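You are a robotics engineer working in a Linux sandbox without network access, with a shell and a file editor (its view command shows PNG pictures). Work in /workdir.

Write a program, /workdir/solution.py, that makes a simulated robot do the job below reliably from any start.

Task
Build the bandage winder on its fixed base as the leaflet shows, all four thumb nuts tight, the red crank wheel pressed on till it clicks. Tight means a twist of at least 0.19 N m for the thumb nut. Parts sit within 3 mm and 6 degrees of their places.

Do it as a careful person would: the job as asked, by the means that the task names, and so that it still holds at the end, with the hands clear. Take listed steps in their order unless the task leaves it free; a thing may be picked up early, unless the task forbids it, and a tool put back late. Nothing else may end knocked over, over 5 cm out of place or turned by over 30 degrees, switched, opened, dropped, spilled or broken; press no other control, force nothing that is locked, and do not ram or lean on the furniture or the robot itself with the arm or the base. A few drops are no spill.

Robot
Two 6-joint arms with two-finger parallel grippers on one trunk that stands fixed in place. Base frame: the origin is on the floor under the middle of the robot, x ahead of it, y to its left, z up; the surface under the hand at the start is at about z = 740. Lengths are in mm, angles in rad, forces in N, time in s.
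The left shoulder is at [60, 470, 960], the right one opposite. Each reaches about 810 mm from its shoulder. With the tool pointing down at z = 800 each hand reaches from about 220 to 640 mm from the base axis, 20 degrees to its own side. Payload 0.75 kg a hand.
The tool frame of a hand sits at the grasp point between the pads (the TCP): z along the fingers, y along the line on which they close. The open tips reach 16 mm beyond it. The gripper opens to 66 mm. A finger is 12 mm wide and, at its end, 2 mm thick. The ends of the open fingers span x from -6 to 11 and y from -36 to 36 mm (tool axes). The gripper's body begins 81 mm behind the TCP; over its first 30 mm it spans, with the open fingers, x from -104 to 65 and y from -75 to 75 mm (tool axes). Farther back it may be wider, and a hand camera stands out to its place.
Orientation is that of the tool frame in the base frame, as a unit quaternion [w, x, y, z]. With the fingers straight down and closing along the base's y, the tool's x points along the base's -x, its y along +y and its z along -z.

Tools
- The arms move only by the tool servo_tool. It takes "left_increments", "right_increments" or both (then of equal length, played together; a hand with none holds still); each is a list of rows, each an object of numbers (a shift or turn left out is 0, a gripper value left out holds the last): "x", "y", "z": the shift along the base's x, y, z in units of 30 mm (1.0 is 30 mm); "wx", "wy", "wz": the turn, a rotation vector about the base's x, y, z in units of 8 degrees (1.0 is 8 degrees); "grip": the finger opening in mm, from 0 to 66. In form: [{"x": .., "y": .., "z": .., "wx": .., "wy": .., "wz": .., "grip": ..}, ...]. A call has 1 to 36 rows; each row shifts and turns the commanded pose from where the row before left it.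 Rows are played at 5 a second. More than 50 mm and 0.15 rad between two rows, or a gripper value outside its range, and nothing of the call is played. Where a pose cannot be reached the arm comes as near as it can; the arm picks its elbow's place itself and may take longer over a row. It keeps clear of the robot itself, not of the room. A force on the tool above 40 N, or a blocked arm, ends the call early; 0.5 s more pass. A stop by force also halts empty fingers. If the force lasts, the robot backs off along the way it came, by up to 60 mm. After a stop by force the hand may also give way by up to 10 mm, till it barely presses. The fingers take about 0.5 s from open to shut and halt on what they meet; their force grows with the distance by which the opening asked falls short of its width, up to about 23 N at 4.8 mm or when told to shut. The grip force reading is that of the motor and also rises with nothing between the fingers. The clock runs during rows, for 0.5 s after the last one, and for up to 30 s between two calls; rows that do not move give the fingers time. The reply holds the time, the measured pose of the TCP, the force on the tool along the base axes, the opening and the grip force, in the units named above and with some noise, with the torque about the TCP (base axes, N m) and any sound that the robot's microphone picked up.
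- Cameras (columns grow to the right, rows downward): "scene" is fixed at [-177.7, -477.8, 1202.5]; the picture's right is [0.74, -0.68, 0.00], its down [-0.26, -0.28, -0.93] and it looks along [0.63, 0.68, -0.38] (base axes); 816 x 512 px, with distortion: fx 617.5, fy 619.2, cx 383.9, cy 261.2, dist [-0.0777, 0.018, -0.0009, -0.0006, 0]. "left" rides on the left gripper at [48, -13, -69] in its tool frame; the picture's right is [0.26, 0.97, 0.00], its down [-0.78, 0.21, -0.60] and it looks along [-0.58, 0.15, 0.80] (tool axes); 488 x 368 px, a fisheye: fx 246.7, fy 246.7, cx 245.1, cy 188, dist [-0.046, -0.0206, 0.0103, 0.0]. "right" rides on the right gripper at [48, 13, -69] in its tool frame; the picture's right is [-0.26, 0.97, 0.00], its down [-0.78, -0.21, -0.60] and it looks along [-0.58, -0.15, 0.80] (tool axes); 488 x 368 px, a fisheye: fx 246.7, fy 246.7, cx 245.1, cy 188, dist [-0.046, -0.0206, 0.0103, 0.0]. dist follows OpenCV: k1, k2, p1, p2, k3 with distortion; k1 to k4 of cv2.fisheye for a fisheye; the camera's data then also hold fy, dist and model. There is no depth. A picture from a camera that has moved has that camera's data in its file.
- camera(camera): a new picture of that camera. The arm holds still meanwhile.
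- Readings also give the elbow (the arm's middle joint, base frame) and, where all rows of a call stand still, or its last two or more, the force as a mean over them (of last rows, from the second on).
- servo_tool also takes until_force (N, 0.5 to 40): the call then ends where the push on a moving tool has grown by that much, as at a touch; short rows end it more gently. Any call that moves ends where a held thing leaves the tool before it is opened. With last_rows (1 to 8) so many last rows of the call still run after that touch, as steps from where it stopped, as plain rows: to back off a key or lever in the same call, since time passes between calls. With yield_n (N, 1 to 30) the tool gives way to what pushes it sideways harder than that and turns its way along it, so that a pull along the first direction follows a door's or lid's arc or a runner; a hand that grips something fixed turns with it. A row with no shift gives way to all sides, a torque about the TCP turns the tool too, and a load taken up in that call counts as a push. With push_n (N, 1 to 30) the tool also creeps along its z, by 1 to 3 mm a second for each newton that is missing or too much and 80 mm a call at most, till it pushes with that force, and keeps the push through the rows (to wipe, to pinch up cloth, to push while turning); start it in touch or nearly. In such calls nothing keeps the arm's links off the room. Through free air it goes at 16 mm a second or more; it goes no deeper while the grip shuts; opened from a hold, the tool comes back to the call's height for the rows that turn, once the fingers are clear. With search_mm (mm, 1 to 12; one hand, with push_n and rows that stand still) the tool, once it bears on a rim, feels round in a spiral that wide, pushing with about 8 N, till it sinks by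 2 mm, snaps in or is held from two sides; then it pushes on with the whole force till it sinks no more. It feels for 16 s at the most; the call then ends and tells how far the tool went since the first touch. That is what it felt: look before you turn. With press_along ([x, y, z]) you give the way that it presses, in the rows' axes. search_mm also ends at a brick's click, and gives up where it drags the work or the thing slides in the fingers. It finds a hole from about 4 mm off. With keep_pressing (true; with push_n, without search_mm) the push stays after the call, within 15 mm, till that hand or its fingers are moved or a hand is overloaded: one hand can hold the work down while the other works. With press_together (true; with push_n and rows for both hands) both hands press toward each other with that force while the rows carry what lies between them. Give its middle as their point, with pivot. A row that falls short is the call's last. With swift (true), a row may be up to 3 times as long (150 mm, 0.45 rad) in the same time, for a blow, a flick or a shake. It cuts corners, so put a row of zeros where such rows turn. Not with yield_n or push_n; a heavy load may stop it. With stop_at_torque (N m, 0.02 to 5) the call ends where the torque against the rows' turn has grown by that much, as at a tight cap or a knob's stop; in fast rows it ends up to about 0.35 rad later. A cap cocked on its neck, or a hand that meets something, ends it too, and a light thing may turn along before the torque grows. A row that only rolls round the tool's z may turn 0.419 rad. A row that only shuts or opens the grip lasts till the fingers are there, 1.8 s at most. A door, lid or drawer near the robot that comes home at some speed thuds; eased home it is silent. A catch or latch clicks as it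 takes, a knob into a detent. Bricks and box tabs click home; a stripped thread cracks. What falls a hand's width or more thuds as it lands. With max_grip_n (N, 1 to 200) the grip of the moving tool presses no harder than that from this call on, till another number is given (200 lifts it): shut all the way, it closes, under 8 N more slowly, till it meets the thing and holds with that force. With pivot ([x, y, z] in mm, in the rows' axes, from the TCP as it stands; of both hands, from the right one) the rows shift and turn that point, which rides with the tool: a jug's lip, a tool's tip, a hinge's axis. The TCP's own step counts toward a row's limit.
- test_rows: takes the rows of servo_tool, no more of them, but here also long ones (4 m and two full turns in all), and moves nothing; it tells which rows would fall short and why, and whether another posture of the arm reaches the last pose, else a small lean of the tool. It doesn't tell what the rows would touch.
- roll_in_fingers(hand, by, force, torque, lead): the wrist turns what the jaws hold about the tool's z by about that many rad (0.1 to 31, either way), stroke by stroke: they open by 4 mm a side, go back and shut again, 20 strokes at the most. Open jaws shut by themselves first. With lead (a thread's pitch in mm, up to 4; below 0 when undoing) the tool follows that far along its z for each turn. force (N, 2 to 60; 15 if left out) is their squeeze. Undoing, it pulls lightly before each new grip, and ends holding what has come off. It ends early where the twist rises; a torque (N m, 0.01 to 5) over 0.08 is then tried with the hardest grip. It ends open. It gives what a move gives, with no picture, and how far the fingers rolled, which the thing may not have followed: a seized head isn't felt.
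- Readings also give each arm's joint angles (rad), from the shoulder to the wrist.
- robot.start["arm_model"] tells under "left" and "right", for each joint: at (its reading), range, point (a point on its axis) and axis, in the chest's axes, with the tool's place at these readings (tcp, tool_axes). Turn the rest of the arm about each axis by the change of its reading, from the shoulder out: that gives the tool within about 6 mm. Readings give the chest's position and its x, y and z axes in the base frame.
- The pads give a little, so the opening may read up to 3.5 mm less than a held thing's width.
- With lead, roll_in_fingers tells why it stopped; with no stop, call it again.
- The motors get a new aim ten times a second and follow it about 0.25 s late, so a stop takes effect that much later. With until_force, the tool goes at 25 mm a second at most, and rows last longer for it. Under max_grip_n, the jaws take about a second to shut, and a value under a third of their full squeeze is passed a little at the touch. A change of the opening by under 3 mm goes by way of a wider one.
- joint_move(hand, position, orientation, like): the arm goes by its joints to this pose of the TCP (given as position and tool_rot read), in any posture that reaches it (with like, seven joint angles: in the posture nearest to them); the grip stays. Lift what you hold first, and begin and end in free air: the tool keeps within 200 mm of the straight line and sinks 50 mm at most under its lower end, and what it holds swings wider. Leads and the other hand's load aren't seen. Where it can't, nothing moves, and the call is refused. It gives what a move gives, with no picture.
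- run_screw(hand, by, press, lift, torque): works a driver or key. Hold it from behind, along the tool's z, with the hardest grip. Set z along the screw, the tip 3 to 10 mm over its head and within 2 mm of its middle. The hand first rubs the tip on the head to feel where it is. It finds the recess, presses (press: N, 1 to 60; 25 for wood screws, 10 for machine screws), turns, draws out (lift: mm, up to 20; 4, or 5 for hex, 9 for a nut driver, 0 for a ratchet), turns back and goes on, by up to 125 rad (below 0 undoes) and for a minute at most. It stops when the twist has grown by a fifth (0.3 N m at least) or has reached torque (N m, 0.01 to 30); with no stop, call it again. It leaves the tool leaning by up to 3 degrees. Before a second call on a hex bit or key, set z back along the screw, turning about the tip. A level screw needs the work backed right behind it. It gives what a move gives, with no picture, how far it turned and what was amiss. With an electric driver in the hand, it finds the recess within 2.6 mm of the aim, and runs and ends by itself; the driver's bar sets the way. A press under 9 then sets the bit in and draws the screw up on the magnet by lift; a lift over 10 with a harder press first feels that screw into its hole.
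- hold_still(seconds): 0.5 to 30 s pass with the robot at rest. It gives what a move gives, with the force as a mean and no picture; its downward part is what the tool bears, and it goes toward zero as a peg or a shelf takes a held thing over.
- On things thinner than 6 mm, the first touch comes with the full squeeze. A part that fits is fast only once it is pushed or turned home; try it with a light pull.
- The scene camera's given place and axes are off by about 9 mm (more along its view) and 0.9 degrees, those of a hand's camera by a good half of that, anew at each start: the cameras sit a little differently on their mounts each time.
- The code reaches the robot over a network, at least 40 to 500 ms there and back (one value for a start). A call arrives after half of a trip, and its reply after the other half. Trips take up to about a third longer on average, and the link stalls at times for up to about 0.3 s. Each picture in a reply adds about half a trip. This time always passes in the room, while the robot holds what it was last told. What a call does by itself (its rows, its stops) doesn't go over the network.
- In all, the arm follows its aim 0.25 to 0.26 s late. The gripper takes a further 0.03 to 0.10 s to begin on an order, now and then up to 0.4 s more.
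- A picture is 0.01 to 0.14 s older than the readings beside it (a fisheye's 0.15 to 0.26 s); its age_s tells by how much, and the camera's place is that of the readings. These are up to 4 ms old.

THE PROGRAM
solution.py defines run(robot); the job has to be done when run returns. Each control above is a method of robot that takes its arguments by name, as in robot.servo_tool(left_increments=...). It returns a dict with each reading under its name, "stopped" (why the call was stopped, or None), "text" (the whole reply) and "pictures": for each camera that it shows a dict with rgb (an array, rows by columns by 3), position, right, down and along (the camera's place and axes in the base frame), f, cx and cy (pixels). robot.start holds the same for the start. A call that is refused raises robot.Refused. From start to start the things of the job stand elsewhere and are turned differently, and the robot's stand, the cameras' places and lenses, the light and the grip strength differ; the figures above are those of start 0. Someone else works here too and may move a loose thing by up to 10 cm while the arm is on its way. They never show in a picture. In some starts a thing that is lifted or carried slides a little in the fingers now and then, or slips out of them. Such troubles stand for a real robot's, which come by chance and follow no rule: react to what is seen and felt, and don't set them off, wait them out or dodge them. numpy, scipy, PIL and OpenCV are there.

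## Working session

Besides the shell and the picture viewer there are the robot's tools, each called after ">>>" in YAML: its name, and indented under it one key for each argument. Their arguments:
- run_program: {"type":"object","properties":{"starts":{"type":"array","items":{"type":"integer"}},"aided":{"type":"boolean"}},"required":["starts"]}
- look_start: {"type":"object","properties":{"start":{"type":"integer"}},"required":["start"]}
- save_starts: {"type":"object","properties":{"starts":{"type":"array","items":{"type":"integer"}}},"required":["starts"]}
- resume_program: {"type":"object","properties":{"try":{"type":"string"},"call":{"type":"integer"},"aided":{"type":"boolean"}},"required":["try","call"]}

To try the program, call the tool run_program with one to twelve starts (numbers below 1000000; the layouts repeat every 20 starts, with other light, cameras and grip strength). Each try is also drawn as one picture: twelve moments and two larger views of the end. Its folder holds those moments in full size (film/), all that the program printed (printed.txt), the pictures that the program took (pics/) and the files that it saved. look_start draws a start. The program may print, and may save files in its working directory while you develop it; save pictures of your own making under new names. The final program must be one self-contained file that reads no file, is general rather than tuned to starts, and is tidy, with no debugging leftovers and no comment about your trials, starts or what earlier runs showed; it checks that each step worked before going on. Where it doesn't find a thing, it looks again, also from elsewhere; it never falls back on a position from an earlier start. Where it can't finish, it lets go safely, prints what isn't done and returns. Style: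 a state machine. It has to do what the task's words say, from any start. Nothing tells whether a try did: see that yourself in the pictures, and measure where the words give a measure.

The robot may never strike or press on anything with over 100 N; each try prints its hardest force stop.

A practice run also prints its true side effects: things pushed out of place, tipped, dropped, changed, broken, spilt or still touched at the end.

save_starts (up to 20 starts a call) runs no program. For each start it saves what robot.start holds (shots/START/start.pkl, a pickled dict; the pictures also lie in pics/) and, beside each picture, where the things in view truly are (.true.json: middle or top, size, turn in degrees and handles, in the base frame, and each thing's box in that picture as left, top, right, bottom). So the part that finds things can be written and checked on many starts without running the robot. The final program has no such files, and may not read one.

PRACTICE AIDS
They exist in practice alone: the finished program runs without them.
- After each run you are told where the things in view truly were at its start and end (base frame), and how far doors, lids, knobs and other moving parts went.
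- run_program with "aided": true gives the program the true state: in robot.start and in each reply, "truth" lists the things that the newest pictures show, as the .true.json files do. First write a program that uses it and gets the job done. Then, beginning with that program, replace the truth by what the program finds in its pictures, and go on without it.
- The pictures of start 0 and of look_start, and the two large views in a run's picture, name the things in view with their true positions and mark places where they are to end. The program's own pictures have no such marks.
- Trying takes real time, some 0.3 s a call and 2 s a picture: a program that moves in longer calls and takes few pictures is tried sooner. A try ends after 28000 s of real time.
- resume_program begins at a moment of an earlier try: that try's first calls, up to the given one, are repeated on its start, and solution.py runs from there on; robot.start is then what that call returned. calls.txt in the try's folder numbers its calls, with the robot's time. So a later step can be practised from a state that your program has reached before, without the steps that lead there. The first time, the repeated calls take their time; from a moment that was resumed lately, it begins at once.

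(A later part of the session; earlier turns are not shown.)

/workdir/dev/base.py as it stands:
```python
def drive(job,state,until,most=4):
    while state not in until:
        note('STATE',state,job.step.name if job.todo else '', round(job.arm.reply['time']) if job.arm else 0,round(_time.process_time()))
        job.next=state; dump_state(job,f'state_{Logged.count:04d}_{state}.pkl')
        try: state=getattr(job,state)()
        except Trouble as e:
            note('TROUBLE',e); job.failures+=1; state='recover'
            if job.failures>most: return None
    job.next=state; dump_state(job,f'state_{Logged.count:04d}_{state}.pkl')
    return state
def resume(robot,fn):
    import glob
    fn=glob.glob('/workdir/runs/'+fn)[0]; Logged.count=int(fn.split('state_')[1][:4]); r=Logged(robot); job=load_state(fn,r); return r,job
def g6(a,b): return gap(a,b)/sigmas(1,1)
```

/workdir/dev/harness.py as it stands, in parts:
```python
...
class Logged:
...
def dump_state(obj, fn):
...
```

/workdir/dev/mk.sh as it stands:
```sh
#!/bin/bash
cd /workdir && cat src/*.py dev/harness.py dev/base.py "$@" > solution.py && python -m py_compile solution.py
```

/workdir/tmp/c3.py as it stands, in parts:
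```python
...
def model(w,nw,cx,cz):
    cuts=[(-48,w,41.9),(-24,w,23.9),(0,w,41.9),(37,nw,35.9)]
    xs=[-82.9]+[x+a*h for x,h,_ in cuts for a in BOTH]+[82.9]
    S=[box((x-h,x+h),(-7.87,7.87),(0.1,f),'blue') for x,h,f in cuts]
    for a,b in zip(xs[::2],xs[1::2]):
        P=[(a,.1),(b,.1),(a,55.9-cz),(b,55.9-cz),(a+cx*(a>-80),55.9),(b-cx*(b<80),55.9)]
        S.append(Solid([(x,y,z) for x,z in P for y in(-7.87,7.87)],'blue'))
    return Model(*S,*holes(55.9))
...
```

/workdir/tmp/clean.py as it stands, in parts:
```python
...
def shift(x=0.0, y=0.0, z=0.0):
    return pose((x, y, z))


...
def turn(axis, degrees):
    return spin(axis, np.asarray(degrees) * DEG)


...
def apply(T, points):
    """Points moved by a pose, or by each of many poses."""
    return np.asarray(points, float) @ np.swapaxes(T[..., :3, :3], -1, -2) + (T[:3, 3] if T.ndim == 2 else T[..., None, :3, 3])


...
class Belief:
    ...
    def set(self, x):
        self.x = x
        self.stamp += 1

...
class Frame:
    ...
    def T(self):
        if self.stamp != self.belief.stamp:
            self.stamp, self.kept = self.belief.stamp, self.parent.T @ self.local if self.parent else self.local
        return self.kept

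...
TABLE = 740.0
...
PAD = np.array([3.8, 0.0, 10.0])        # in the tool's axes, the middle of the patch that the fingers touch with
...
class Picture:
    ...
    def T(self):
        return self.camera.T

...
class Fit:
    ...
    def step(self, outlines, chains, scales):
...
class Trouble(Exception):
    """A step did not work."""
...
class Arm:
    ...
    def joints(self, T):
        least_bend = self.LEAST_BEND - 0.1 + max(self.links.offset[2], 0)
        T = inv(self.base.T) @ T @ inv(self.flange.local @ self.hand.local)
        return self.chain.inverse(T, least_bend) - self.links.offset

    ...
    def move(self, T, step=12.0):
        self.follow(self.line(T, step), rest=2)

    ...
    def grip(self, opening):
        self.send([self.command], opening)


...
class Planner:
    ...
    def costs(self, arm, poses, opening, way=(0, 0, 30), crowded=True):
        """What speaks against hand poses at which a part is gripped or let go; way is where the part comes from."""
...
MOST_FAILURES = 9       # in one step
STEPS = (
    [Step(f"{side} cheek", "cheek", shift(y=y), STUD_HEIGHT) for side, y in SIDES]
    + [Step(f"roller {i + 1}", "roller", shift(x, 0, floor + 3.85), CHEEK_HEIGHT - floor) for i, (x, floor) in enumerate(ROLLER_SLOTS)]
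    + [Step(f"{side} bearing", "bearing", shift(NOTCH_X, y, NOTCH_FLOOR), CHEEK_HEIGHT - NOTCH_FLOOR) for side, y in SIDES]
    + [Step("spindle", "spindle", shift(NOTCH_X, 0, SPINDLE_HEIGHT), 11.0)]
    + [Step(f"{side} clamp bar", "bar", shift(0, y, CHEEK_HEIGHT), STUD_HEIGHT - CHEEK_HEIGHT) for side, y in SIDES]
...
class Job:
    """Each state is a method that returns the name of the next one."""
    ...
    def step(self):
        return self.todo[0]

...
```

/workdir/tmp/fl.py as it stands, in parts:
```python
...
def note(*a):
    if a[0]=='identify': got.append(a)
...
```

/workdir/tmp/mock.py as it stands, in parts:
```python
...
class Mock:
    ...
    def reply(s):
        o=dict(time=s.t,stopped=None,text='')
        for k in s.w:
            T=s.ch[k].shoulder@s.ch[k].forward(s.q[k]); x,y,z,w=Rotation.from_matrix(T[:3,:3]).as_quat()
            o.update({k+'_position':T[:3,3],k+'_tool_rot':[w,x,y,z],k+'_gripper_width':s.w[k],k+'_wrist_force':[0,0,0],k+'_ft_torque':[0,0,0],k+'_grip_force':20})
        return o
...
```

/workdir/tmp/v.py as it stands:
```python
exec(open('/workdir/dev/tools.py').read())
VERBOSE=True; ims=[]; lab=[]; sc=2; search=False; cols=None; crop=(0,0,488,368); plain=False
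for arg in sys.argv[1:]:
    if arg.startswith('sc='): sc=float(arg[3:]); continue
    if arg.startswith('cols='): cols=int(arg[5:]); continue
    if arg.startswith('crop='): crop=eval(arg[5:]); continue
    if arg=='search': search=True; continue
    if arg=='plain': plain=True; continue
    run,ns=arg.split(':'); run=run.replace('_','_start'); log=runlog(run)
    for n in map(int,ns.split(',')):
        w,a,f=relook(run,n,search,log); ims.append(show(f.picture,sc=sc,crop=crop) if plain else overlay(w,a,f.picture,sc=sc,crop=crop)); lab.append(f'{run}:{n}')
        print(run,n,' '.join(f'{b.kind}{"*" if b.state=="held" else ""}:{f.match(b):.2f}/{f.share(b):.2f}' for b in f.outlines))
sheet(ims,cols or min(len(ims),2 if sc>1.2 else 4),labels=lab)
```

>>> run_program:
  starts: [54,53,52,48,47,57]
  aided: true

```text
start 54: the program ran to its end; ended at 2264 s after 897 calls; force stops 0; side effects: none; picture: runs/020_start54/film.png
truly, at the start (base frame, mm): winder cheek middle [472.0, -32.0, 768.0], turned 118.0 degrees; brass bearing middle [399.0, 532.0, 750.0], turned 103.0 degrees; clamp bar middle [659.0, -92.0, 746.0], turned 44.0 degrees; winder cheek middle [490.0, -103.0, 768.0], turned -88.0 degrees; brass bearing middle [620.0, 399.0, 750.0], turned -49.0 degrees; clamp bar middle [645.0, -262.0, 746.0], turned 14.0 degrees; guide roller middle [423.0, 390.0, 760.0], turned 6.0 degrees; guide roller middle [463.0, 394.0, 760.0], turned 6.0 degrees; guide roller middle [502.0, 398.0, 760.0], turned 6.0 degrees; winder spindle middle [543.0, 392.0, 761.0], turned 6.0 degrees; thumb nut middle [342.0, 148.0, 748.0], turned 142.0 degrees; thumb nut middle [357.0, -140.0, 748.0], turned -2.0 degrees; thumb nut middle [399.0, -245.0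, 748.0], turned -40.0 degrees; thumb nut middle [327.0, 19.0, 748.0], turned 171.0 degrees; crank wheel middle [323.0, 262.0, 762.0], turned -81.0 degrees; notched rest middle [483.0, 396.0, 751.0], turned -84.0 degrees
truly, at the end (base frame, mm): winder cheek middle [490.0, 50.0, 786.0], turned -90.0 degrees; brass bearing middle [527.0, 191.0, 804.0], turned -90.0 degrees; clamp bar middle [490.0, 50.0, 820.0], turned -90.0 degrees; winder cheek middle [490.0, 191.0, 786.0], turned -90.0 degrees; brass bearing middle [528.0, 50.0, 804.0], turned -90.0 degrees; clamp bar middle [491.0, 190.0, 820.0], turned 90.0 degrees; guide roller middle [490.0, 121.0, 804.0], turned 0.0 degrees; guide roller middle [443.0, 118.0, 804.0], turned 0.0 degrees; guide roller middle [467.0, 119.0, 786.0], turned 0.0 degrees; winder spindle middle [528.0, 112.0, 807.0], turned 0.0 degrees; thumb nut middle [560.0, 50.0, 834.0], turned 128.0 degrees; thumb nut middle [420.0, 50.0, 834.0], turned -26.0 degrees; thumb nut middle [420.0, 190.0, 834.0], turned 41.0 degrees; thumb nut middle [560.0, 190.0, 834.0], turned -155.0 degrees; crank wheel middle [528.0, 12.0, 807.0], turned -180.0 degrees; solution cup middle [380.0, -385.0, 758.0], turned -90.0 degrees
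The winder is built.

start 53: the program ran to its end; ended at 2414 s after 973 calls; force stops 0; side effects: none; picture: runs/020_start53/film.png
truly, at the start (base frame, mm): winder cheek middle [523.0, -47.0, 768.0], turned -79.0 degrees; brass bearing middle [323.0, 409.0, 750.0], turned -12.0 degrees; clamp bar middle [538.0, -123.0, 746.0], turned 88.0 degrees; winder cheek middle [361.0, -235.0, 768.0], turned 17.0 degrees; brass bearing middle [312.0, 14.0, 750.0], turned 60.0 degrees; clamp bar middle [534.0, -246.0, 746.0], turned 9.0 degrees; guide roller middle [524.0, 353.0, 760.0], turned -1.0 degrees; guide roller middle [564.0, 353.0, 760.0], turned -1.0 degrees; guide roller middle [604.0, 352.0, 760.0], turned -1.0 degrees; winder spindle middle [644.0, 341.0, 761.0], turned -1.0 degrees; thumb nut middle [627.0, 80.0, 748.0], turned 54.0 degrees; thumb nut middle [286.0, 129.0, 748.0], turned 55.0 degrees; thumb nut middle [301.0, -67.0, 748.0], turned 137.0 degrees; thumb nut middle [464.0, -291.0, 748.0], turned -59.0 degrees; crank wheel middle [368.0, 295.0, 762.0], turned -58.0 degrees; solution cup middle [380.0, -385.0, 758.0], turned -90.0 degrees
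truly, at the end (base frame, mm): winder cheek middle [490.0, 50.0, 786.0], turned -90.0 degrees; brass bearing middle [527.0, 49.0, 804.0], turned 90.0 degrees; clamp bar middle [490.0, 50.0, 820.0], turned -90.0 degrees; winder cheek middle [491.0, 190.0, 786.0], turned -90.0 degrees; brass bearing middle [528.0, 190.0, 804.0], turned 90.0 degrees; clamp bar middle [490.0, 190.0, 820.0], turned -90.0 degrees; guide roller middle [467.0, 121.0, 786.0], turned 0.0 degrees; guide roller middle [443.0, 118.0, 804.0], turned 0.0 degrees; guide roller middle [491.0, 119.0, 804.0], turned 0.0 degrees; winder spindle middle [528.0, 111.0, 807.0], turned 180.0 degrees; thumb nut middle [560.0, 190.0, 834.0], turned 100.0 degrees; thumb nut middle [560.0, 50.0, 834.0], turned -175.0 degrees; thumb nut middle [420.0, 50.0, 834.0], turned -108.0 degrees; thumb nut middle [420.0, 190.0, 834.0], turned 136.0 degrees; crank wheel middle [528.0, 10.0, 807.0], turned 180.0 degrees; solution cup middle [380.0, -385.0, 758.0], turned -90.0 degrees
The winder is built.

start 52: the program ran to its end; ended at 2448 s after 1061 calls; force stops 0; side effects: none; picture: runs/020_start52/film.png
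truly, at the start (base frame, mm): winder cheek middle [606.0, -78.0, 768.0], turned 103.0 degrees; brass bearing middle [373.0, 100.0, 750.0], turned 152.0 degrees; clamp bar middle [544.0, -207.0, 746.0], turned 91.0 degrees; winder cheek middle [623.0, -130.0, 768.0], turned -91.0 degrees; brass bearing middle [687.0, 153.0, 750.0], turned -6.0 degrees; clamp bar middle [642.0, -308.0, 746.0], turned -121.0 degrees; guide roller middle [469.0, 292.0, 760.0], turned -1.0 degrees; guide roller middle [509.0, 291.0, 760.0], turned -1.0 degrees; guide roller middle [549.0, 291.0, 760.0], turned -1.0 degrees; winder spindle middle [589.0, 280.0, 761.0], turned -1.0 degrees; thumb nut middle [413.0, -138.0, 748.0], turned -71.0 degrees; thumb nut middle [363.0, -250.0, 748.0], turned 48.0 degrees; thumb nut middle [464.0, -88.0, 748.0], turned 45.0 degrees; thumb nut middle [487.0, -279.0, 748.0], turned -67.0 degrees; crank wheel middle [404.0, 187.0, 762.0], turned -5.0 degrees; notched rest middle [529.0, 291.0, 751.0], turned -91.0 degrees
truly, at the end (base frame, mm): winder cheek middle [540.0, -1.0, 786.0], turned -90.0 degrees; clamp bar middle [541.0, 139.0, 820.0], turned -90.0 degrees; winder cheek middle [541.0, 140.0, 786.0], turned -90.0 degrees; brass bearing middle [577.0, 140.0, 804.0], turned -90.0 degrees; clamp bar middle [541.0, 0.0, 820.0], turned -90.0 degrees; guide roller middle [516.0, 69.0, 786.0], turned 0.0 degrees; guide roller middle [492.0, 69.0, 804.0], turned 0.0 degrees; guide roller middle [540.0, 69.0, 804.0], turned 0.0 degrees; winder spindle middle [576.0, 60.0, 807.0], turned 0.0 degrees; thumb nut middle [610.0, 0.0, 834.0], turned -31.0 degrees; thumb nut middle [610.0, 140.0, 834.0], turned 145.0 degrees; thumb nut middle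 [470.0, 0.0, 834.0], turned 31.0 degrees; thumb nut middle [470.0, 140.0, 834.0], turned -62.0 degrees; crank wheel middle [576.0, -40.0, 807.0], turned 0.0 degrees; solution cup middle [430.0, -435.0, 758.0], turned -90.0 degrees; tank seal middle [430.0, -530.0, 747.0], turned -90.0 degrees
The winder is built.

start 48: the program ran to its end; ended at 2357 s after 1006 calls; force stops 0; side effects: none; picture: runs/020_start48/film.png
truly, at the start (base frame, mm): winder cheek middle [509.0, -88.0, 768.0], turned -76.0 degrees; brass bearing middle [345.0, 300.0, 750.0], turned 17.0 degrees; clamp bar middle [687.0, 125.0, 746.0], turned 3.0 degrees; winder cheek middle [604.0, -161.0, 768.0], turned -104.0 degrees; brass bearing middle [464.0, 459.0, 750.0], turned 91.0 degrees; clamp bar middle [569.0, -325.0, 746.0], turned -115.0 degrees; guide roller middle [440.0, 350.0, 760.0], turned -8.0 degrees; guide roller middle [480.0, 345.0, 760.0], turned -8.0 degrees; guide roller middle [519.0, 339.0, 760.0], turned -8.0 degrees; winder spindle middle [558.0, 324.0, 761.0], turned -8.0 degrees; thumb nut middle [359.0, 96.0, 748.0], turned 105.0 degrees; thumb nut middle [356.0, 253.0, 748.0], turned 178.0 degrees; thumb nut middle [363.0, -23.0, 748.0], turned -13.0 degrees; thumb nut middle [415.0, -239.0, 748.0], turned -64.0 degrees; crank wheel middle [662.0, 263.0, 762.0], turned -123.0 degrees; notched rest middle [500.0, 342.0, 751.0], turned -98.0 degrees
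truly, at the end (base frame, mm): winder cheek middle [540.0, 140.0, 786.0], turned -90.0 degrees; brass bearing middle [577.0, 141.0, 804.0], turned -90.0 degrees; clamp bar middle [540.0, 139.0, 820.0], turned -90.0 degrees; winder cheek middle [540.0, 0.0, 786.0], turned -90.0 degrees; clamp bar middle [541.0, 0.0, 820.0], turned -90.0 degrees; guide roller middle [493.0, 70.0, 804.0], turned 0.0 degrees; guide roller middle [516.0, 68.0, 786.0], turned 0.0 degrees; guide roller middle [540.0, 69.0, 804.0], turned 0.0 degrees; winder spindle middle [577.0, 62.0, 807.0], turned 1.0 degrees; thumb nut middle [610.0, 140.0, 834.0], turned 125.0 degrees; thumb nut middle [610.0, 0.0, 834.0], turned -74.0 degrees; thumb nut middle [470.0, 0.0, 834.0], turned -77.0 degrees; crank wheel middle [578.0, -38.0, 807.0], turned 1.0 degrees; solution cup middle [430.0, -435.0, 758.0], turned -90.0 degrees; tank seal middle [430.0, -530.0, 747.0], turned -90.0 degrees; round face mask middle [525.0, -435.0, 767.0], turned 90.0 degrees
Trouble in pick at 362: the left arm stopped in row 8 (left hand): the held thing left the tool; the commanded pose is now t
Trouble in pick at 599: the bearing is not where it was
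The winder is built.

start 47: the program ran to its end; ended at 2293 s after 915 calls; force stops 0; side effects: none; picture: runs/020_start47/film.png
truly, at the start (base frame, mm): winder cheek middle [447.0, -75.0, 768.0], turned -96.0 degrees; brass bearing middle [288.0, 113.0, 750.0], turned 103.0 degrees; clamp bar middle [589.0, -2.0, 746.0], turned 95.0 degrees; winder cheek middle [597.0, -126.0, 768.0], turned -90.0 degrees; brass bearing middle [654.0, 206.0, 750.0], turned -123.0 degrees; clamp bar middle [456.0, -246.0, 746.0], turned 123.0 degrees; guide roller middle [494.0, 415.0, 760.0], turned -22.0 degrees; guide roller middle [531.0, 400.0, 760.0], turned -22.0 degrees; guide roller middle [568.0, 385.0, 760.0], turned -22.0 degrees; winder spindle middle [602.0, 361.0, 761.0], turned -22.0 degrees; thumb nut middle [642.0, 146.0, 748.0], turned 177.0 degrees; thumb nut middle [352.0, 93.0, 748.0], turned 176.0 degrees; thumb nut middle [285.0, -78.0, 748.0], turned 120.0 degrees; thumb nut middle [425.0, -147.0, 748.0], turned 74.0 degrees; crank wheel middle [309.0, 284.0, 762.0], turned 171.0 degrees; notched rest middle [551.0, 392.0, 751.0], turned -112.0 degrees
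truly, at the end (base frame, mm): winder cheek middle [489.0, 191.0, 786.0], turned -90.0 degrees; clamp bar middle [490.0, 190.0, 820.0], turned -90.0 degrees; winder cheek middle [490.0, 50.0, 786.0], turned -90.0 degrees; clamp bar middle [490.0, 50.0, 820.0], turned 90.0 degrees; guide roller middle [490.0, 121.0, 804.0], turned 0.0 degrees; guide roller middle [442.0, 121.0, 804.0], turned -180.0 degrees; winder spindle middle [527.0, 112.0, 807.0], turned 1.0 degrees; thumb nut middle [420.0, 50.0, 834.0], turned -91.0 degrees; thumb nut middle [420.0, 190.0, 834.0], turned 161.0 degrees; crank wheel middle [528.0, 12.0, 807.0], turned 1.0 degrees; solution cup middle [380.0, -385.0, 758.0], turned -90.0 degrees; tank seal middle [380.0, -480.0, 747.0], turned -90.0 degrees; round face mask middle [475.0, -385.0, 767.0], turned 90.0 degrees; splash guard middle [475.0, -480.0, 756.0], turned -90.0 degrees; mist chamber middle [570.0, -385.0, 777.0], turned 90.0 degrees; notched rest middle [550.0, 393.0, 751.0], turned -112.0 degrees
The winder is built.

start 57: the program ran to its end; ended at 2173 s after 912 calls; force stops 0; side effects: none; picture: runs/020_start57/film.png
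truly, at the start (base frame, mm): winder cheek middle [487.0, -38.0, 768.0], turned -88.0 degrees; brass bearing middle [323.0, 488.0, 750.0], turned -144.0 degrees; clamp bar middle [519.0, -177.0, 746.0], turned -74.0 degrees; winder cheek middle [505.0, -87.0, 768.0], turned -81.0 degrees; brass bearing middle [332.0, 108.0, 750.0], turned -104.0 degrees; clamp bar middle [566.0, -294.0, 746.0], turned 90.0 degrees; guide roller middle [402.0, 345.0, 760.0], turned 5.0 degrees; guide roller middle [442.0, 349.0, 760.0], turned 5.0 degrees; guide roller middle [482.0, 352.0, 760.0], turned 5.0 degrees; winder spindle middle [523.0, 346.0, 761.0], turned 5.0 degrees; thumb nut middle [634.0, 172.0, 748.0], turned -43.0 degrees; thumb nut middle [363.0, 18.0, 748.0], turned -158.0 degrees; thumb nut middle [294.0, 7.0, 748.0], turned -32.0 degrees; thumb nut middle [369.0, -27.0, 748.0], turned 4.0 degrees; crank wheel middle [521.0, 509.0, 762.0], turned -55.0 degrees; notched rest middle [463.0, 351.0, 751.0], turned -85.0 degrees
truly, at the end (base frame, mm): winder cheek middle [491.0, 49.0, 786.0], turned -90.0 degrees; brass bearing middle [527.0, 190.0, 804.0], turned 91.0 degrees; clamp bar middle [491.0, 190.0, 820.0], turned 90.0 degrees; winder cheek middle [491.0, 189.0, 786.0], turned -90.0 degrees; clamp bar middle [491.0, 50.0, 820.0], turned 90.0 degrees; guide roller middle [491.0, 119.0, 804.0], turned 0.0 degrees; guide roller middle [443.0, 118.0, 804.0], turned 180.0 degrees; guide roller middle [467.0, 118.0, 786.0], turned 0.0 degrees; winder spindle middle [528.0, 110.0, 807.0], turned 1.0 degrees; thumb nut middle [420.0, 50.0, 834.0], turned -129.0 degrees; thumb nut middle [560.0, 190.0, 834.0], turned -14.0 degrees; thumb nut middle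 [420.0, 190.0, 834.0], turned -65.0 degrees; crank wheel middle [529.0, 10.0, 807.0], turned 1.0 degrees; solution cup middle [380.0, -385.0, 758.0], turned -90.0 degrees; tank seal middle [380.0, -480.0, 747.0], turned -90.0 degrees; round face mask middle [475.0, -385.0, 767.0], turned 90.0 degrees
Trouble in pick at 467: the bearing is not where it was
The winder is built.
```

```bash
cd /workdir && cat > dev/x20.py <<'E'
LIMIT=3400
KEEP=[0,1,2,5,6,7,8,9,10,14]
def fault(job,rng):
    arm,part=job.arm,job.part; T=arm.T
    for _ in range(200):
        mode=rng.choice(MODES[part.kind]); s=rng.choice([-1,1])
        R=dict(tilt=turn('y',s*rng.uniform(60,90)),lean=turn('x',s*rng.uniform(22,32)),steep=turn('x',s*rng.uniform(48,58)),plain=turn('y',s*rng.uniform(0,15)))[mode]
        for z in range(10 if mode!='plain' else 40,110,10):
            G=shift(rng.uniform(-40,10),rng.uniform(-20,20),z)@T@shift(*PAD)@R@shift(*-PAD)
            if np.isfinite(job.planner.costs(arm,G[None],40))[0] and apply(G@part.local,part.model.points)[:,2].min()>TABLE+12 and np.abs(arm.joints(G)-arm.q).max()<1.7 and not np.all(np.abs((G-job.world.plate.T)[:2,3])<125+part.model.radius*.5): break
        else: continue
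        note('FAULT',part.kind,mode,s,z); arm.move(shift(z=z)@T,10); arm.move(G,12); arm.grip(min(arm.width+25,66)); arm.move(shift(z=40)@G,12); arm.move(shift(z=70)@T,15); arm.grip(0)
        raise Trouble('dropped on purpose')
    note('no fault possible')
MODES=dict(cheek=['lean'],roller=['plain'],spindle=['plain'],bearing=['tilt','steep'],bar=['steep'],nut=['tilt'],wheel=['tilt'])
def run(robot):
    job=None; done=set(); rng=np.random.default_rng(int(abs(robot.start['left_position'][0]*1000+robot.start['right_position'][1]*77)))
    try:
        r=Logged(robot); job,state=Job(r),'survey'; job.todo=[STEPS[k] for k in KEEP]
        while state:
            now=max(a.reply['time'] for a in job.world.arms)
            note('STATE',state,job.step.name if job.todo else '',round(now),round(_time.process_time()))
            job.next=state; dump_state(job,f'state_{Logged.count:04d}_{state}.pkl')
            try:
                was=state; state=getattr(job,state)()
                if was=='pick' and job.part.kind==job.step.kind and job.step.name not in done: done.add(job.step.name); fault(job,rng)
            except (Trouble,robot.Refused) as e:
                note('TROUBLE',e); print(f'Trouble in {was} at {round(now)}: {str(e)[:60]}') if 'purpose' not in str(e) else 0; job.failures+=1; state='recover' if job.part else 'survey'
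            if state and state!='finish' and job.failures>5 and job.todo and job.step.kind!='cheek' and not job.arm.load:
                print('GIVE UP',job.step.name); job.todo.pop(0); job.failures=0; job.place=None; state='choose'
            if state and (job.failures>MOST_FAILURES or now>LIMIT): state='finish'
    except Exception: note(_tb.format_exc()); print(_tb.format_exc()[-400:])
E
dev/mk.sh dev/x20.py
```

```text
(no output)
```

>>> run_program:
  starts: [1,2,5,6]
  aided: true

```text
start 1: the program ran to its end; ended at 2266 s after 928 calls; force stops 0; side effects: none; picture: runs/021_start1/film.png
truly, at the start (base frame, mm): winder cheek middle [523.0, -33.0, 768.0], turned 71.0 degrees; brass bearing middle [379.0, 291.0, 750.0], turned -46.0 degrees; clamp bar middle [491.0, -152.0, 746.0], turned -85.0 degrees; winder cheek middle [472.0, -98.0, 768.0], turned -86.0 degrees; brass bearing middle [733.0, 336.0, 750.0], turned -84.0 degrees; clamp bar middle [590.0, -260.0, 746.0], turned 57.0 degrees; guide roller middle [480.0, 333.0, 760.0], turned 11.0 degrees; guide roller middle [519.0, 341.0, 760.0], turned 11.0 degrees; guide roller middle [559.0, 348.0, 760.0], turned 11.0 degrees; winder spindle middle [600.0, 346.0, 761.0], turned 11.0 degrees; thumb nut middle [446.0, -293.0, 748.0], turned -47.0 degrees; thumb nut middle [474.0, -242.0, 748.0], turned 99.0 degrees; thumb nut middle [337.0, -153.0, 748.0], turned -103.0 degrees; thumb nut middle [322.0, 239.0, 748.0], turned 65.0 degrees; crank wheel middle [334.0, 491.0, 762.0], turned 118.0 degrees; solution cup middle [380.0, -385.0, 758.0], turned -90.0 degrees
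truly, at the end (base frame, mm): winder cheek middle [490.0, 190.0, 786.0], turned -90.0 degrees; brass bearing middle [527.0, 190.0, 804.0], turned 90.0 degrees; clamp bar middle [490.0, 190.0, 820.0], turned 90.0 degrees; winder cheek middle [490.0, 50.0, 786.0], turned -90.0 degrees; brass bearing middle [527.0, 50.0, 804.0], turned -90.0 degrees; clamp bar middle [490.0, 50.0, 820.0], turned 90.0 degrees; guide roller middle [447.0, 321.0, 747.0], turned 11.0 degrees; guide roller middle [466.0, 120.0, 786.0], turned 0.0 degrees; thumb nut middle [446.0, -293.0, 748.0], turned -47.0 degrees; thumb nut middle [474.0, -242.0, 748.0], turned 99.0 degrees; thumb nut middle [337.0, -153.0, 748.0], turned -103.0 degrees; thumb nut middle [560.0, 50.0, 834.0], turned -78.0 degrees; crank wheel middle [532.0, 12.0, 783.0], turned 171.0 degrees; solution cup middle [380.0, -385.0, 758.0], turned -90.0 degrees; round face mask middle [475.0, -385.0, 767.0], turned 90.0 degrees; mist chamber middle [570.0, -385.0, 777.0], turned 90.0 degrees
Trouble in search at 801: no spindle was found
Trouble in search at 886: no spindle was found
Trouble in pick at 999: the spindle is not where it was
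Trouble in search at 1013: no spindle was found
Trouble in choose at 1122: no grasp reaches a spindle
GIVE UP spindle
Trouble in press_wheel at 2211: the crank wheel does not click
Trouble in regrip at 2244: the fingers missed the crank wheel
GIVE UP crank wheel
The winder is built.

start 2: the program ran to its end; ended at 2708 s after 978 calls; force stops 1, the hardest at 45 N; side effects: none; picture: runs/021_start2/film.png
truly, at the start (base frame, mm): winder cheek middle [295.0, 50.0, 768.0], turned -175.0 degrees; brass bearing middle [667.0, 287.0, 750.0], turned -175.0 degrees; clamp bar middle [599.0, -129.0, 746.0], turned -76.0 degrees; winder cheek middle [607.0, -314.0, 768.0], turned 98.0 degrees; brass bearing middle [284.0, 507.0, 750.0], turned 75.0 degrees; clamp bar middle [392.0, -240.0, 746.0], turned -74.0 degrees; guide roller middle [486.0, 339.0, 760.0], turned 4.0 degrees; guide roller middle [526.0, 342.0, 760.0], turned 4.0 degrees; guide roller middle [566.0, 345.0, 760.0], turned 4.0 degrees; winder spindle middle [607.0, 338.0, 761.0], turned 4.0 degrees; thumb nut middle [353.0, 21.0, 748.0], turned 82.0 degrees; thumb nut middle [631.0, -32.0, 748.0], turned 124.0 degrees; thumb nut middle [540.0, -63.0, 748.0], turned -17.0 degrees; thumb nut middle [344.0, -55.0, 748.0], turned -45.0 degrees; crank wheel middle [368.0, 241.0, 762.0], turned 32.0 degrees; notched rest middle [547.0, 343.0, 751.0], turned -86.0 degrees
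truly, at the end (base frame, mm): winder cheek middle [490.0, 50.0, 786.0], turned -90.0 degrees; clamp bar middle [491.0, 190.0, 820.0], turned -90.0 degrees; winder cheek middle [491.0, 190.0, 786.0], turned -90.0 degrees; brass bearing middle [528.0, 190.0, 804.0], turned 90.0 degrees; clamp bar middle [490.0, 50.0, 820.0], turned -90.0 degrees; guide roller middle [449.0, 330.0, 747.0], turned 179.0 degrees; guide roller middle [467.0, 120.0, 786.0], turned 0.0 degrees; guide roller middle [566.0, 344.0, 760.0], turned 4.0 degrees; winder spindle middle [588.0, 343.0, 761.0], turned 4.0 degrees; thumb nut middle [353.0, 21.0, 748.0], turned 82.0 degrees; thumb nut middle [631.0, -32.0, 748.0], turned 124.0 degrees; thumb nut middle [540.0, -63.0, 748.0], turned -17.0 degrees; solution cup middle [380.0, -385.0, 758.0], turned -90.0 degrees; tank seal middle [380.0, -480.0, 747.0], turned -90.0 degrees; round face mask middle [475.0, -393.0, 767.0], turned 96.0 degrees; splash guard middle [475.0, -480.0, 756.0], turned -90.0 degrees
Trouble in pick at 309: the left arm stopped in row 8 (left hand): the held thing le
Trouble in pick at 672: the bearing is not where it was
Trouble in pick at 978: the bearing is not where it was
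Trouble in search at 1085: no spindle was found
Trouble in search at 1170: no spindle was found
Trouble in search at 1253: no spindle was found
Trouble in search at 1341: no spindle was found
Trouble in search at 1443: no spindle was found
GIVE UP spindle
Trouble in pick at 1728: the right arm stopped in row 1 (right hand): the force on th
Trouble in press_wheel at 2314: the crank wheel does not click
Trouble in check at 2330: the crank wheel is not in its place
Trouble in search at 2364: no wheel was found
Trouble in search at 2485: no wheel was found
Trouble in search at 2581: no wheel was found
GIVE UP crank wheel
The winder is built.

start 5: the program ran to its end; ended at 2992 s after 1003 calls; force stops 0; side effects: bw bearing on the floor; picture: runs/021_start5/film.png
truly, at the start (base frame, mm): winder cheek middle [519.0, 8.0, 768.0], turned 88.0 degrees; brass bearing middle [623.0, 250.0, 750.0], turned 14.0 degrees; clamp bar middle [517.0, -262.0, 746.0], turned -72.0 degrees; winder cheek middle [661.0, -158.0, 768.0], turned 95.0 degrees; brass bearing middle [295.0, 260.0, 750.0], turned 62.0 degrees; clamp bar middle [320.0, -240.0, 746.0], turned -152.0 degrees; guide roller middle [455.0, 370.0, 760.0], turned 2.0 degrees; guide roller middle [495.0, 371.0, 760.0], turned 2.0 degrees; guide roller middle [535.0, 372.0, 760.0], turned 2.0 degrees; winder spindle middle [576.0, 364.0, 761.0], turned 2.0 degrees; thumb nut middle [512.0, 260.0, 748.0], turned -63.0 degrees; thumb nut middle [399.0, -136.0, 748.0], turned 82.0 degrees; thumb nut middle [461.0, -147.0, 748.0], turned 75.0 degrees; thumb nut middle [497.0, -51.0, 748.0], turned -171.0 degrees; crank wheel middle [327.0, 80.0, 762.0], turned -61.0 degrees; solution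 cup middle [380.0, -385.0, 758.0], turned -90.0 degrees
truly, at the end (base frame, mm): winder cheek middle [490.0, 190.0, 786.0], turned -90.0 degrees; brass bearing middle [528.0, 190.0, 804.0], turned 90.0 degrees; clamp bar middle [490.0, 49.0, 820.0], turned -90.0 degrees; winder cheek middle [490.0, 50.0, 786.0], turned -90.0 degrees; brass bearing middle [5.0, 586.0, 11.0], turned 50.0 degrees; clamp bar middle [491.0, 190.0, 820.0], turned 90.0 degrees; guide roller middle [454.0, 370.0, 760.0], turned 2.0 degrees; guide roller middle [467.0, 121.0, 786.0], turned 0.0 degrees; guide roller middle [522.0, 384.0, 758.0], turned -179.0 degrees; winder spindle middle [584.0, 352.0, 770.0], turned -7.0 degrees; thumb nut middle [461.0, -147.0, 748.0], turned 75.0 degrees; thumb nut middle [497.0, -51.0, 748.0], turned -171.0 degrees; crank wheel middle [538.0, 17.0, 783.0], turned 177.0 degrees; solution cup middle [380.0, -385.0, 758.0], turned -90.0 degrees; tank seal middle [380.0, -480.0, 747.0], turned -90.0 degrees; round face mask middle [475.0, -385.0, 767.0], turned 90.0 degrees
Trouble in search at 727: no bearing was found
Trouble in search at 840: no bearing was found
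Trouble in search at 961: no bearing was found
Trouble in search at 1083: no bearing was found
Trouble in search at 1198: no bearing was found
GIVE UP right bearing
Trouble in search at 1334: no spindle was found
Trouble in choose at 1439: no grasp reaches a spindle
Trouble in pick at 1548: the spindle is not where it was
Trouble in pick at 1567: the spindle is not where it was
Trouble in search at 1579: no spindle was found
GIVE UP spindle
Trouble in press_wheel at 2463: the crank wheel does not click
Trouble in check at 2480: the crank wheel is not in its place
Trouble in search at 2514: no wheel was found
Trouble in search at 2635: no wheel was found
Trouble in search at 2762: no wheel was found
Trouble in search at 2873: no wheel was found
GIVE UP crank wheel
The winder is built.

start 6: the program ran to its end; ended at 2169 s after 770 calls; force stops 0; side effects: none; picture: runs/021_start6/film.png
truly, at the start (base frame, mm): winder cheek middle [387.0, -302.0, 768.0], turned -101.0 degrees; brass bearing middle [310.0, 202.0, 750.0], turned -175.0 degrees; clamp bar middle [569.0, -191.0, 746.0], turned -90.0 degrees; winder cheek middle [446.0, -47.0, 768.0], turned 111.0 degrees; brass bearing middle [617.0, 263.0, 750.0], turned -136.0 degrees; clamp bar middle [646.0, -51.0, 746.0], turned 157.0 degrees; guide roller middle [490.0, 387.0, 760.0], turned 17.0 degrees; guide roller middle [528.0, 399.0, 760.0], turned 17.0 degrees; guide roller middle [566.0, 411.0, 760.0], turned 17.0 degrees; winder spindle middle [608.0, 413.0, 761.0], turned 17.0 degrees; thumb nut middle [352.0, 103.0, 748.0], turned 95.0 degrees; thumb nut middle [519.0, -298.0, 748.0], turned -50.0 degrees; thumb nut middle [410.0, -129.0, 748.0], turned -162.0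 degrees; thumb nut middle [323.0, -181.0, 748.0], turned 54.0 degrees; crank wheel middle [365.0, 424.0, 762.0], turned 95.0 degrees; notched rest middle [548.0, 405.0, 751.0], turned -73.0 degrees
truly, at the end (base frame, mm): winder cheek middle [490.0, 190.0, 786.0], turned -90.0 degrees; brass bearing middle [442.0, 379.0, 756.0], turned 150.0 degrees; clamp bar middle [491.0, 189.0, 820.0], turned 90.0 degrees; winder cheek middle [490.0, 50.0, 786.0], turned -90.0 degrees; brass bearing middle [527.0, 189.0, 804.0], turned -90.0 degrees; clamp bar middle [490.0, 50.0, 820.0], turned -90.0 degrees; guide roller middle [474.0, 401.0, 759.0], turned 64.0 degrees; guide roller middle [524.0, 398.0, 760.0], turned 17.0 degrees; guide roller middle [466.0, 119.0, 786.0], turned 0.0 degrees; winder spindle middle [551.0, 439.0, 762.0], turned 17.0 degrees; thumb nut middle [333.0, 105.0, 748.0], turned 161.0 degrees; thumb nut middle [519.0, -298.0, 748.0], turned -50.0 degrees; thumb nut middle [323.0, -181.0, 748.0], turned 54.0 degrees; crank wheel middle [315.0, 234.0, 766.0], turned 180.0 degrees; solution cup middle [380.0, -385.0, 758.0], turned -90.0 degrees; tank seal middle [380.0, -480.0, 747.0], turned -90.0 degrees
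Trouble in pick at 593: the bearing is not where it was
Trouble in pick at 614: the bearing is not where it was
Trouble in pick at 638: the bearing is not where it was
Trouble in pick at 760: the bearing is not where it was
GIVE UP right bearing
Trouble in choose at 900: no grasp reaches a spindle
Trouble in search at 907: no spindle was found
Trouble in choose at 1066: no grasp reaches a spindle
Trouble in choose at 1131: no grasp reaches a spindle
Trouble in search at 1141: no spindle was found
GIVE UP spindle
Trouble in search at 1948: no wheel was found
Trouble in pick at 2058: the wheel is not where it was
Trouble in pick at 2080: the wheel is not where it was
Trouble in pick at 2142: the wheel is not where it was
GIVE UP crank wheel
The winder is built.
```

```bash
cd /workdir; cat tmp/n.sh; for s in 1 2 5 6; do echo == $s; grep -E "FAULT|TROUBLE|route|stopover|no fault" runs/021_start$s/notes.txt | cut -c1-110 | awk '/route/{print $1,$2,$3,$4,$5,$6,$7,$8,$9,$10; next}{print}' | grep -vE "stopover|purpose|no spindle|no wheel|no bearing" | tr '\n' ';' | sed 's/ *; */; /g' | cut -c1-3000; echo; done
```

```text
#!/bin/bash
# usage: n.sh run_start from to
awk -v a=$2 -v b=${3:-99999} '{n=substr($1,2,length($1)-2)+0; if(n>=a&&n<=b) print}' /workdir/runs/${1/_/_start}/notes.txt | grep -v "identify" | cut -c1-${W:-170}
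== 1
[22] route cheek 2.79 right False False [467.78 -97.83 794.; [30] FAULT cheek lean -1 10; [39] route cheek 4.15 left False False [510. -25.92 794.1; [56] route cheek 0.29 left True False [411.07 401.46 793.9; [82] route cheek on its right 2.22 right True False; [91] FAULT cheek lean -1 30; [100] route cheek on its right 5.24 right False False; [115] route cheek on its right 1.21 right True False; [131] route cheek 3.17 right False False [449.32 -70.48 794.45]; [147] route cheek 0.67 left True False [290.29 -81.1 792.; [174] route roller 0.48 left True False [483.59 337.7 771.; [183] FAULT roller plain 1 40; [192] route roller 0.48 left True False [523.01 345.53 771.; [214] route bearing 0.64 left True False [385.11 294.46 760.; [222] FAULT bearing tilt -1 30; [232] route bearing 0.48 left True False [396.14 314.09 760.; [253] route bearing 4.27 left True False [735.26 337.43 760.1; [262] FAULT bearing steep 1 50; [273] route bearing 5.43 left True False [722.7 331.8 757.21]; [294] route spindle 0.72 left True False [602.48 355.97 772.; [303] FAULT spindle plain -1 40; [378] route spindle 1.12 left True False [594.79 356.24 765.37]; [380] TROUBLE the spindle is not where it was; [418] TROUBLE no grasp reaches a spindle; [418] route bar 3.46 right False False [ 500.61 -157.26; [426] FAULT bar steep -1 10; [435] route bar on its side 0.5 right True False; [450] route bar 3.46 right False False [356.47 -73.7 758.64]; [465] route bar 0.96 left True False [289.75 -41.57 759.91]; [488] route bar 3.57 right False False [ 573.55 -248.21; [498] no fault possible; [505] route bar 0.98 left True False [290.14 -33.14 757.5; [532] route nut 2.93 left True False [323.83 236.33 761.1; [541] FAULT nut tilt 1 10; [550] route nut on its side 1.19 left True False; [566] route nut 2.93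 left True False [346.99 200.33 761.1; [842] route wheel 4.07 left False False [336.12 493.39 761.51]; [851] FAULT wheel tilt -1 20; [860] route wheel upside down 1.24 left True False [369.79; [877] route wheel 4.0 left False False [350.74 313.57 761.; [892] route wheel 1.5 right True False [293.63 -18.26 757.95]; [915] TROUBLE the crank wheel does not click; [927] TROUBLE the fingers missed the crank wheel; 

== 2
[22] route cheek 0.29 left True False [293.43 57.84 794.; [31] FAULT cheek lean -1 30; [40] route cheek on its right 3.69 left False False; [56] route cheek on its right 1.21 left True False; [73] route cheek 4.14 right False False [ 669.15 -307.76; [90] route cheek 0.29 left True False [290.32 -1.65 793.9; [118] route cheek 0.98 left True False [333.92 320.1 793.98]; [127] TROUBLE the left arm stopped in row 8 (left hand): the held thing left the tool; the commanded pose is n; [133] route cheek 0.98 left True False [332.89 320.04 793.45]; [142] FAULT cheek lean 1 10; [151] route cheek on its right 4.01 left False False; [166] route cheek on its right 1.26 left True False; [184] route cheek 1.1 left True False [332.17 320.54 794.07]; [210] route roller 0.48 left True False [486.3 341.6 771.; [219] FAULT roller plain -1 40; [228] route roller 0.48 left True False [525.97 344.09 771.; [249] route bearing 0.55 left True False [288.78 504.19 759.19]; [257] FAULT bearing tilt 1 50; [266] route bearing 0.55 left True False [293.66 500.74 759.19]; [268] TROUBLE the bearing is not where it was; [271] route bearing upside down 1.2 left True False [297.51; [287] route bearing on its side 3.69 left False False; [304] route bearing on its side 1.26 left True False; [321] route bearing 0.48 left True False [414.46 410.56 760.; [343] route bearing 7.36 left False False [650.44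 282.51 759.1; [352] no fault possible; [360] route bearing 1.04 left True False [350.87 350.99 760.54]; [364] TROUBLE the bearing is not where it was; [367] route bearing 1.08 left True False [288.78 283.02 760.64]; [387] route spindle 0.65 left True False [605.53 346.34 771.19]; [395] FAULT spindle plain -1 40; [548] route bar 3.39 right False False [ 395.75 -241.61; [556] FAULT bar steep -1 10; [565] route bar 3.8 right False False [ 572.74 -138.52; [582] route bar 0.89 left True False [290.81 84.6 759.4; [605] route bar 5.55 right False True [ 330.11 -322.54; [616] FAULT bar steep 1 10; [625] route bar 6.38 right False False [ 318.4 -343.45; [632] TROUBLE the right arm stopped in row 1 (right hand): the force on the tool passed its limit at 45 N (the; [635] route bar 6.49 right False False [ 318.28 -343.43; [650] route bar 1.07 left True False [292.5 133.53 757.5; [673] route nut 2.73 left True False [344.03 -54.79 761.42]; [681] no fault possible; [822] route wheel 4.17 left False False [369.56 235.56 761.; [830] no fault possible; [837] route wheel 1.67 right True False [291.97 70.56 757.95]; [860] TROUBLE the crank wheel does not click; [869] TROUBLE the crank wheel is not in its place; 

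== 5
[22] route cheek 3.68 right False False [ 636.15 -162.95; [31] FAULT cheek lean -1 30; [40] route cheek 4.12 left False False [500.34 6.36 794.42]; [58] route cheek 0.29 left True False [351.76 372.26 793.9; [84] route cheek on its right 4.64 right False False; [93] FAULT cheek lean -1 30; [105] route cheek on its right 3.94 right False False; [121] route cheek on its right 1.83 right True False; [141] route cheek 3.14 right False False [364.32 -62.52 793.85]; [156] route cheek 0.64 left True False [328.79 -24.77 793.09]; [183] route roller 0.48 left True False [535.59 373.97 771.; [192] FAULT roller plain 1 40; [201] route roller 0.48 left True False [494.23 372.67 771.; [222] route bearing 0.72 left True False [297.43 255.92 760.; [230] FAULT bearing steep 1 10; [239] route bearing 2.0 left True False [623.07 249.26 760.64]; [261] route bearing 1.94 left True False [249. 259.9 756.01]; [269] FAULT bearing tilt -1 100; [423] route spindle 0.52 left True False [574.75 372.77 771.19]; [431] FAULT spindle plain -1 40; [469] TROUBLE no grasp reaches a spindle; [492] route spindle 0.45 left True False [595.18 384.92 759.57]; [496] TROUBLE the spindle is not where it was; [499] route spindle 0.45 left True False [593.37 383.42 758.84]; [501] TROUBLE the spindle is not where it was; [530] route bar 3.39 right False False [ 317.86 -240.; [538] FAULT bar steep -1 10; [547] route bar 3.39 right False False [ 330.35 -225.2; [563] route bar 0.96 left True False [320.59 -41.69 759.91]; [586] route bar 3.81 right False False [ 560.43 -251.77; [595] FAULT bar steep -1 10; [606] route bar on its side 0.44 right True False; [621] route bar 3.61 right False False [ 293.74 -274.81; [637] route bar 1.08 left True False [320.69 -62.16 757.5; [661] route nut 3.18 left True False [511.97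 260.67 761.42]; [669] FAULT nut tilt 1 50; [678] route nut 4.58 left True False [ 397.55 -135.79; [834] route wheel 1.76 right True False [324.54 75.9 761.42]; [843] no fault possible; [857] TROUBLE the crank wheel does not click; [866] TROUBLE the crank wheel is not in its place; 

== 6
[22] route cheek 2.83 right False False [428.06 -52.97 794.; [31] FAULT cheek lean 1 90; [40] route cheek 3.69 right False False [ 319.46 -288.58; [56] route cheek 0.29 left True False [290.36 -23.88 793.9; [82] route cheek on its left 3.88 right False False; [92] FAULT cheek lean -1 10; [101] route cheek on its left 2.01 right True False; [121] route cheek 1.01 left True False [389.9 -39.19 791.07]; [149] route roller 0.48 left True False [489.62 391.89 771.; [158] FAULT roller plain 1 40; [167] route roller 0.48 left True False [565.71 415.68 771.; [188] route bearing 0.64 left True False [309.59 200.21 760.; [197] FAULT bearing tilt 1 10; [206] route bearing 1.02 left True False [617.57 263.68 760.7; [226] route bearing on its end 1.19 left True False; [228] TROUBLE the bearing is not where it was; [231] route bearing on its end 3.69 left False False; [234] TROUBLE the bearing is not where it was; [237] route bearing on its end 1.19 left True False; [240] TROUBLE the bearing is not where it was; [243] route bearing on its end 3.69 left False False; [252] FAULT bearing tilt -1 10; [261] route bearing upside down 1.2 left True False [271.71; [276] route bearing on its end 1.3 left True False; [279] TROUBLE the bearing is not where it was; [279] route spindle 0.5 left True False [604.04 423.55 772.; [287] FAULT spindle plain -1 40; [322] TROUBLE no grasp reaches a spindle; [376] TROUBLE no grasp reaches a spindle; [396] TROUBLE no grasp reaches a spindle; [425] route bar 3.46 right False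 False [ 562.57 -191.09; [434] no fault possible; [442] route bar 0.89 left True False [290.67 -12.48 759.4; [466] route bar 6.29 right False False [ 616.44 -119.16; [475] no fault possible; [482] route bar 1.63 left True False [311.73 5.75 759.91]; [504] route nut 2.67 left True False [349.54 104.08 761.42]; [512] FAULT nut tilt 1 40; [522] route nut 4.33 left True False [ 407.94 -125.4; [683] route wheel 4.03 left False False [368.56 426.91 761.; [691] FAULT wheel tilt 1 40; [732] route wheel on its rim 5.24 left False True; [736] TROUBLE the wheel is not where it was; [739] route wheel on its rim 5.2 left False True; [743] TROUBLE the wheel is not where it was; [746] route wheel on its rim 5.4 left False True; [764] route wheel on its rim 1.19 left True False; [769] TROUBLE the wheel is not where it was; 
```

```bash
cd /workdir && cat tmp/t.py; for x in "1 303 380" "2 395 430" "5 431 502" "6 287 323"; do set -- $x; echo == $1; awk -v a=$2 -v b=$3 '{n=substr($1,2,length($1)-2)+0; if(n>=a&&n<=b) print}' runs/021_start$1/notes.txt | cut -c1-130 | head -14; python tmp/t.py 021_$1 spindle $(($2+5)) $(($2+12)) | tail -2; done
```

```text
exec(open('/workdir/dev/tools.py').read())
run=sys.argv[1].replace('_','_start'); log=runlog(run); base=log[0][1].get('base',0); last=None
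for n in range(int(sys.argv[3]),int(sys.argv[4])+1):
    o=log[n-base][2]
    t=[(t['centre'],t['size'],t['yaw']) for t in o.get('truth',[]) if sys.argv[2] in t['name']]
    if t and t!=last: print(n,t); last=t
    extra=[l for l in o['text'].split('\n') if not l.startswith(('left','right','time','chest','stops so','stopped','truth'))]
    if extra and log[n-base][0]!='camera': print(n,extra)
== 1
[303] FAULT spindle plain -1 40
[309] TROUBLE dropped on purpose
[309] STATE recover spindle 797 175
[312] identify spindle [('', -16, 0.21)] [478. 332. 767.] False
[312] STATE choose spindle 801 177
[312] STATE search spindle 801 177
[314] identify spindle [('', -7, 0.28)] [595. 357. 753.] False
[314] identify spindle [('', -44, 0.05)] [435. 436. 749.] False
[314] identify spindle [('', -45, 0.0)] [418. 402. 749.] False
[317] identify spindle [('', -25, 0.17)] [438. 325. 763.] False
[317] identify spindle [('', -32, 0.0)] [425. 368. 748.] False
[317] identify spindle [('', -6, 0.18)] [717. 249. 749.] False
[319] identify spindle [('', 2, 0.4)] [596. 357. 755.] False
[319] identify spindle [('', -45, 0.0)] [300. 556. 749.] False
308 [([580.0, 343.0, 761.0], [18.0, 18.0, 188.0], -171.0)]
== 2
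[395] FAULT spindle plain -1 40
[401] TROUBLE dropped on purpose
[401] STATE recover spindle 1081 295
[404] identify spindle [('', -25, 0.27)] [603. 343. 762.] False
[404] STATE choose spindle 1085 297
[404] STATE search spindle 1085 297
[406] identify spindle [('', -20, 0.11)] [604. 345. 758.] False
[406] identify spindle [('', -48, 0.02)] [436. 420. 749.] False
[406] identify spindle [('', -44, 0.03)] [319. 567. 750.] False
[409] identify spindle [('', -16, 0.23)] [604. 344. 759.] False
[409] identify spindle [('', -22, 0.06)] [435. 378. 749.] False
[409] identify spindle [('', -38, 0.0)] [281. 364. 749.] False
[411] identify spindle [('', -30, 0.13)] [445. 334. 761.] False
[411] identify spindle [('', -41, 0.04)] [312. 570. 749.] False
400 [([588.0, 343.0, 761.0], [18.0, 18.0, 188.0], 4.0)]
== 5
[431] FAULT spindle plain -1 40
[437] TROUBLE dropped on purpose
[437] STATE recover spindle 1330 434
[440] identify spindle [('', -35, 0.09)] [576. 372. 760.] False
[440] STATE choose spindle 1334 436
[440] STATE search spindle 1334 436
[442] identify spindle [('', -12, 0.14)] [575. 372. 760.] False
[442] identify spindle [('', -58, 0.0)] [390. 490. 749.] False
[442] identify spindle [('', -29, 0.09)] [305. 587. 749.] False
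[445] identify spindle [('', 8, 0.38)] [575. 371. 759.] False
[445] identify spindle [('', -28, 0.13)] [440. 450. 748.] False
[447] identify spindle [('', 0, 0.22)] [574. 372. 756.] False
[449] identify spindle [('', -41, 0.03)] [496. 370. 761.] False
[449] identify spindle [('', -47, 0.0)] [306. 562. 749.] False
436 [([583.0, 352.0, 770.0], [18.0, 18.0, 188.0], -6.0)]
== 6
[287] FAULT spindle plain -1 40
[293] TROUBLE dropped on purpose
[293] STATE recover spindle 813 181
[296] identify spindle [('', -15, 0.15)] [564. 411. 764.] False
[296] STATE choose spindle 818 183
[296] STATE search spindle 818 183
[298] identify spindle [('', -30, 0.08)] [565. 413. 759.] False
[298] identify spindle [('', -42, 0.0)] [442. 452. 749.] False
[298] identify spindle [('', -30, 0.13)] [466. 489. 750.] False
[301] identify spindle [('', -40, 0.08)] [604. 423. 761.] False
[301] identify spindle [('', -28, 0.1)] [453. 421. 747.] False
[301] identify spindle [('', -46, 0.0)] [316. 460. 749.] False
[303] identify spindle [('', -16, 0.14)] [566. 411. 760.] False
[303] identify spindle [('', -46, 0.0)] [294. 556. 749.] False
292 [([551.0, 439.0, 762.0], [18.0, 18.0, 188.0], 17.0)]
```

```bash
cd /workdir && OMP_NUM_THREADS=1 python tmp/v.py sc=1.1 cols=3 plain 021_1:312,314,317 021_2:404,406,409 021_5:440,442,445 021_6:296,298,301 >/dev/null
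```

```text
(no output)
```

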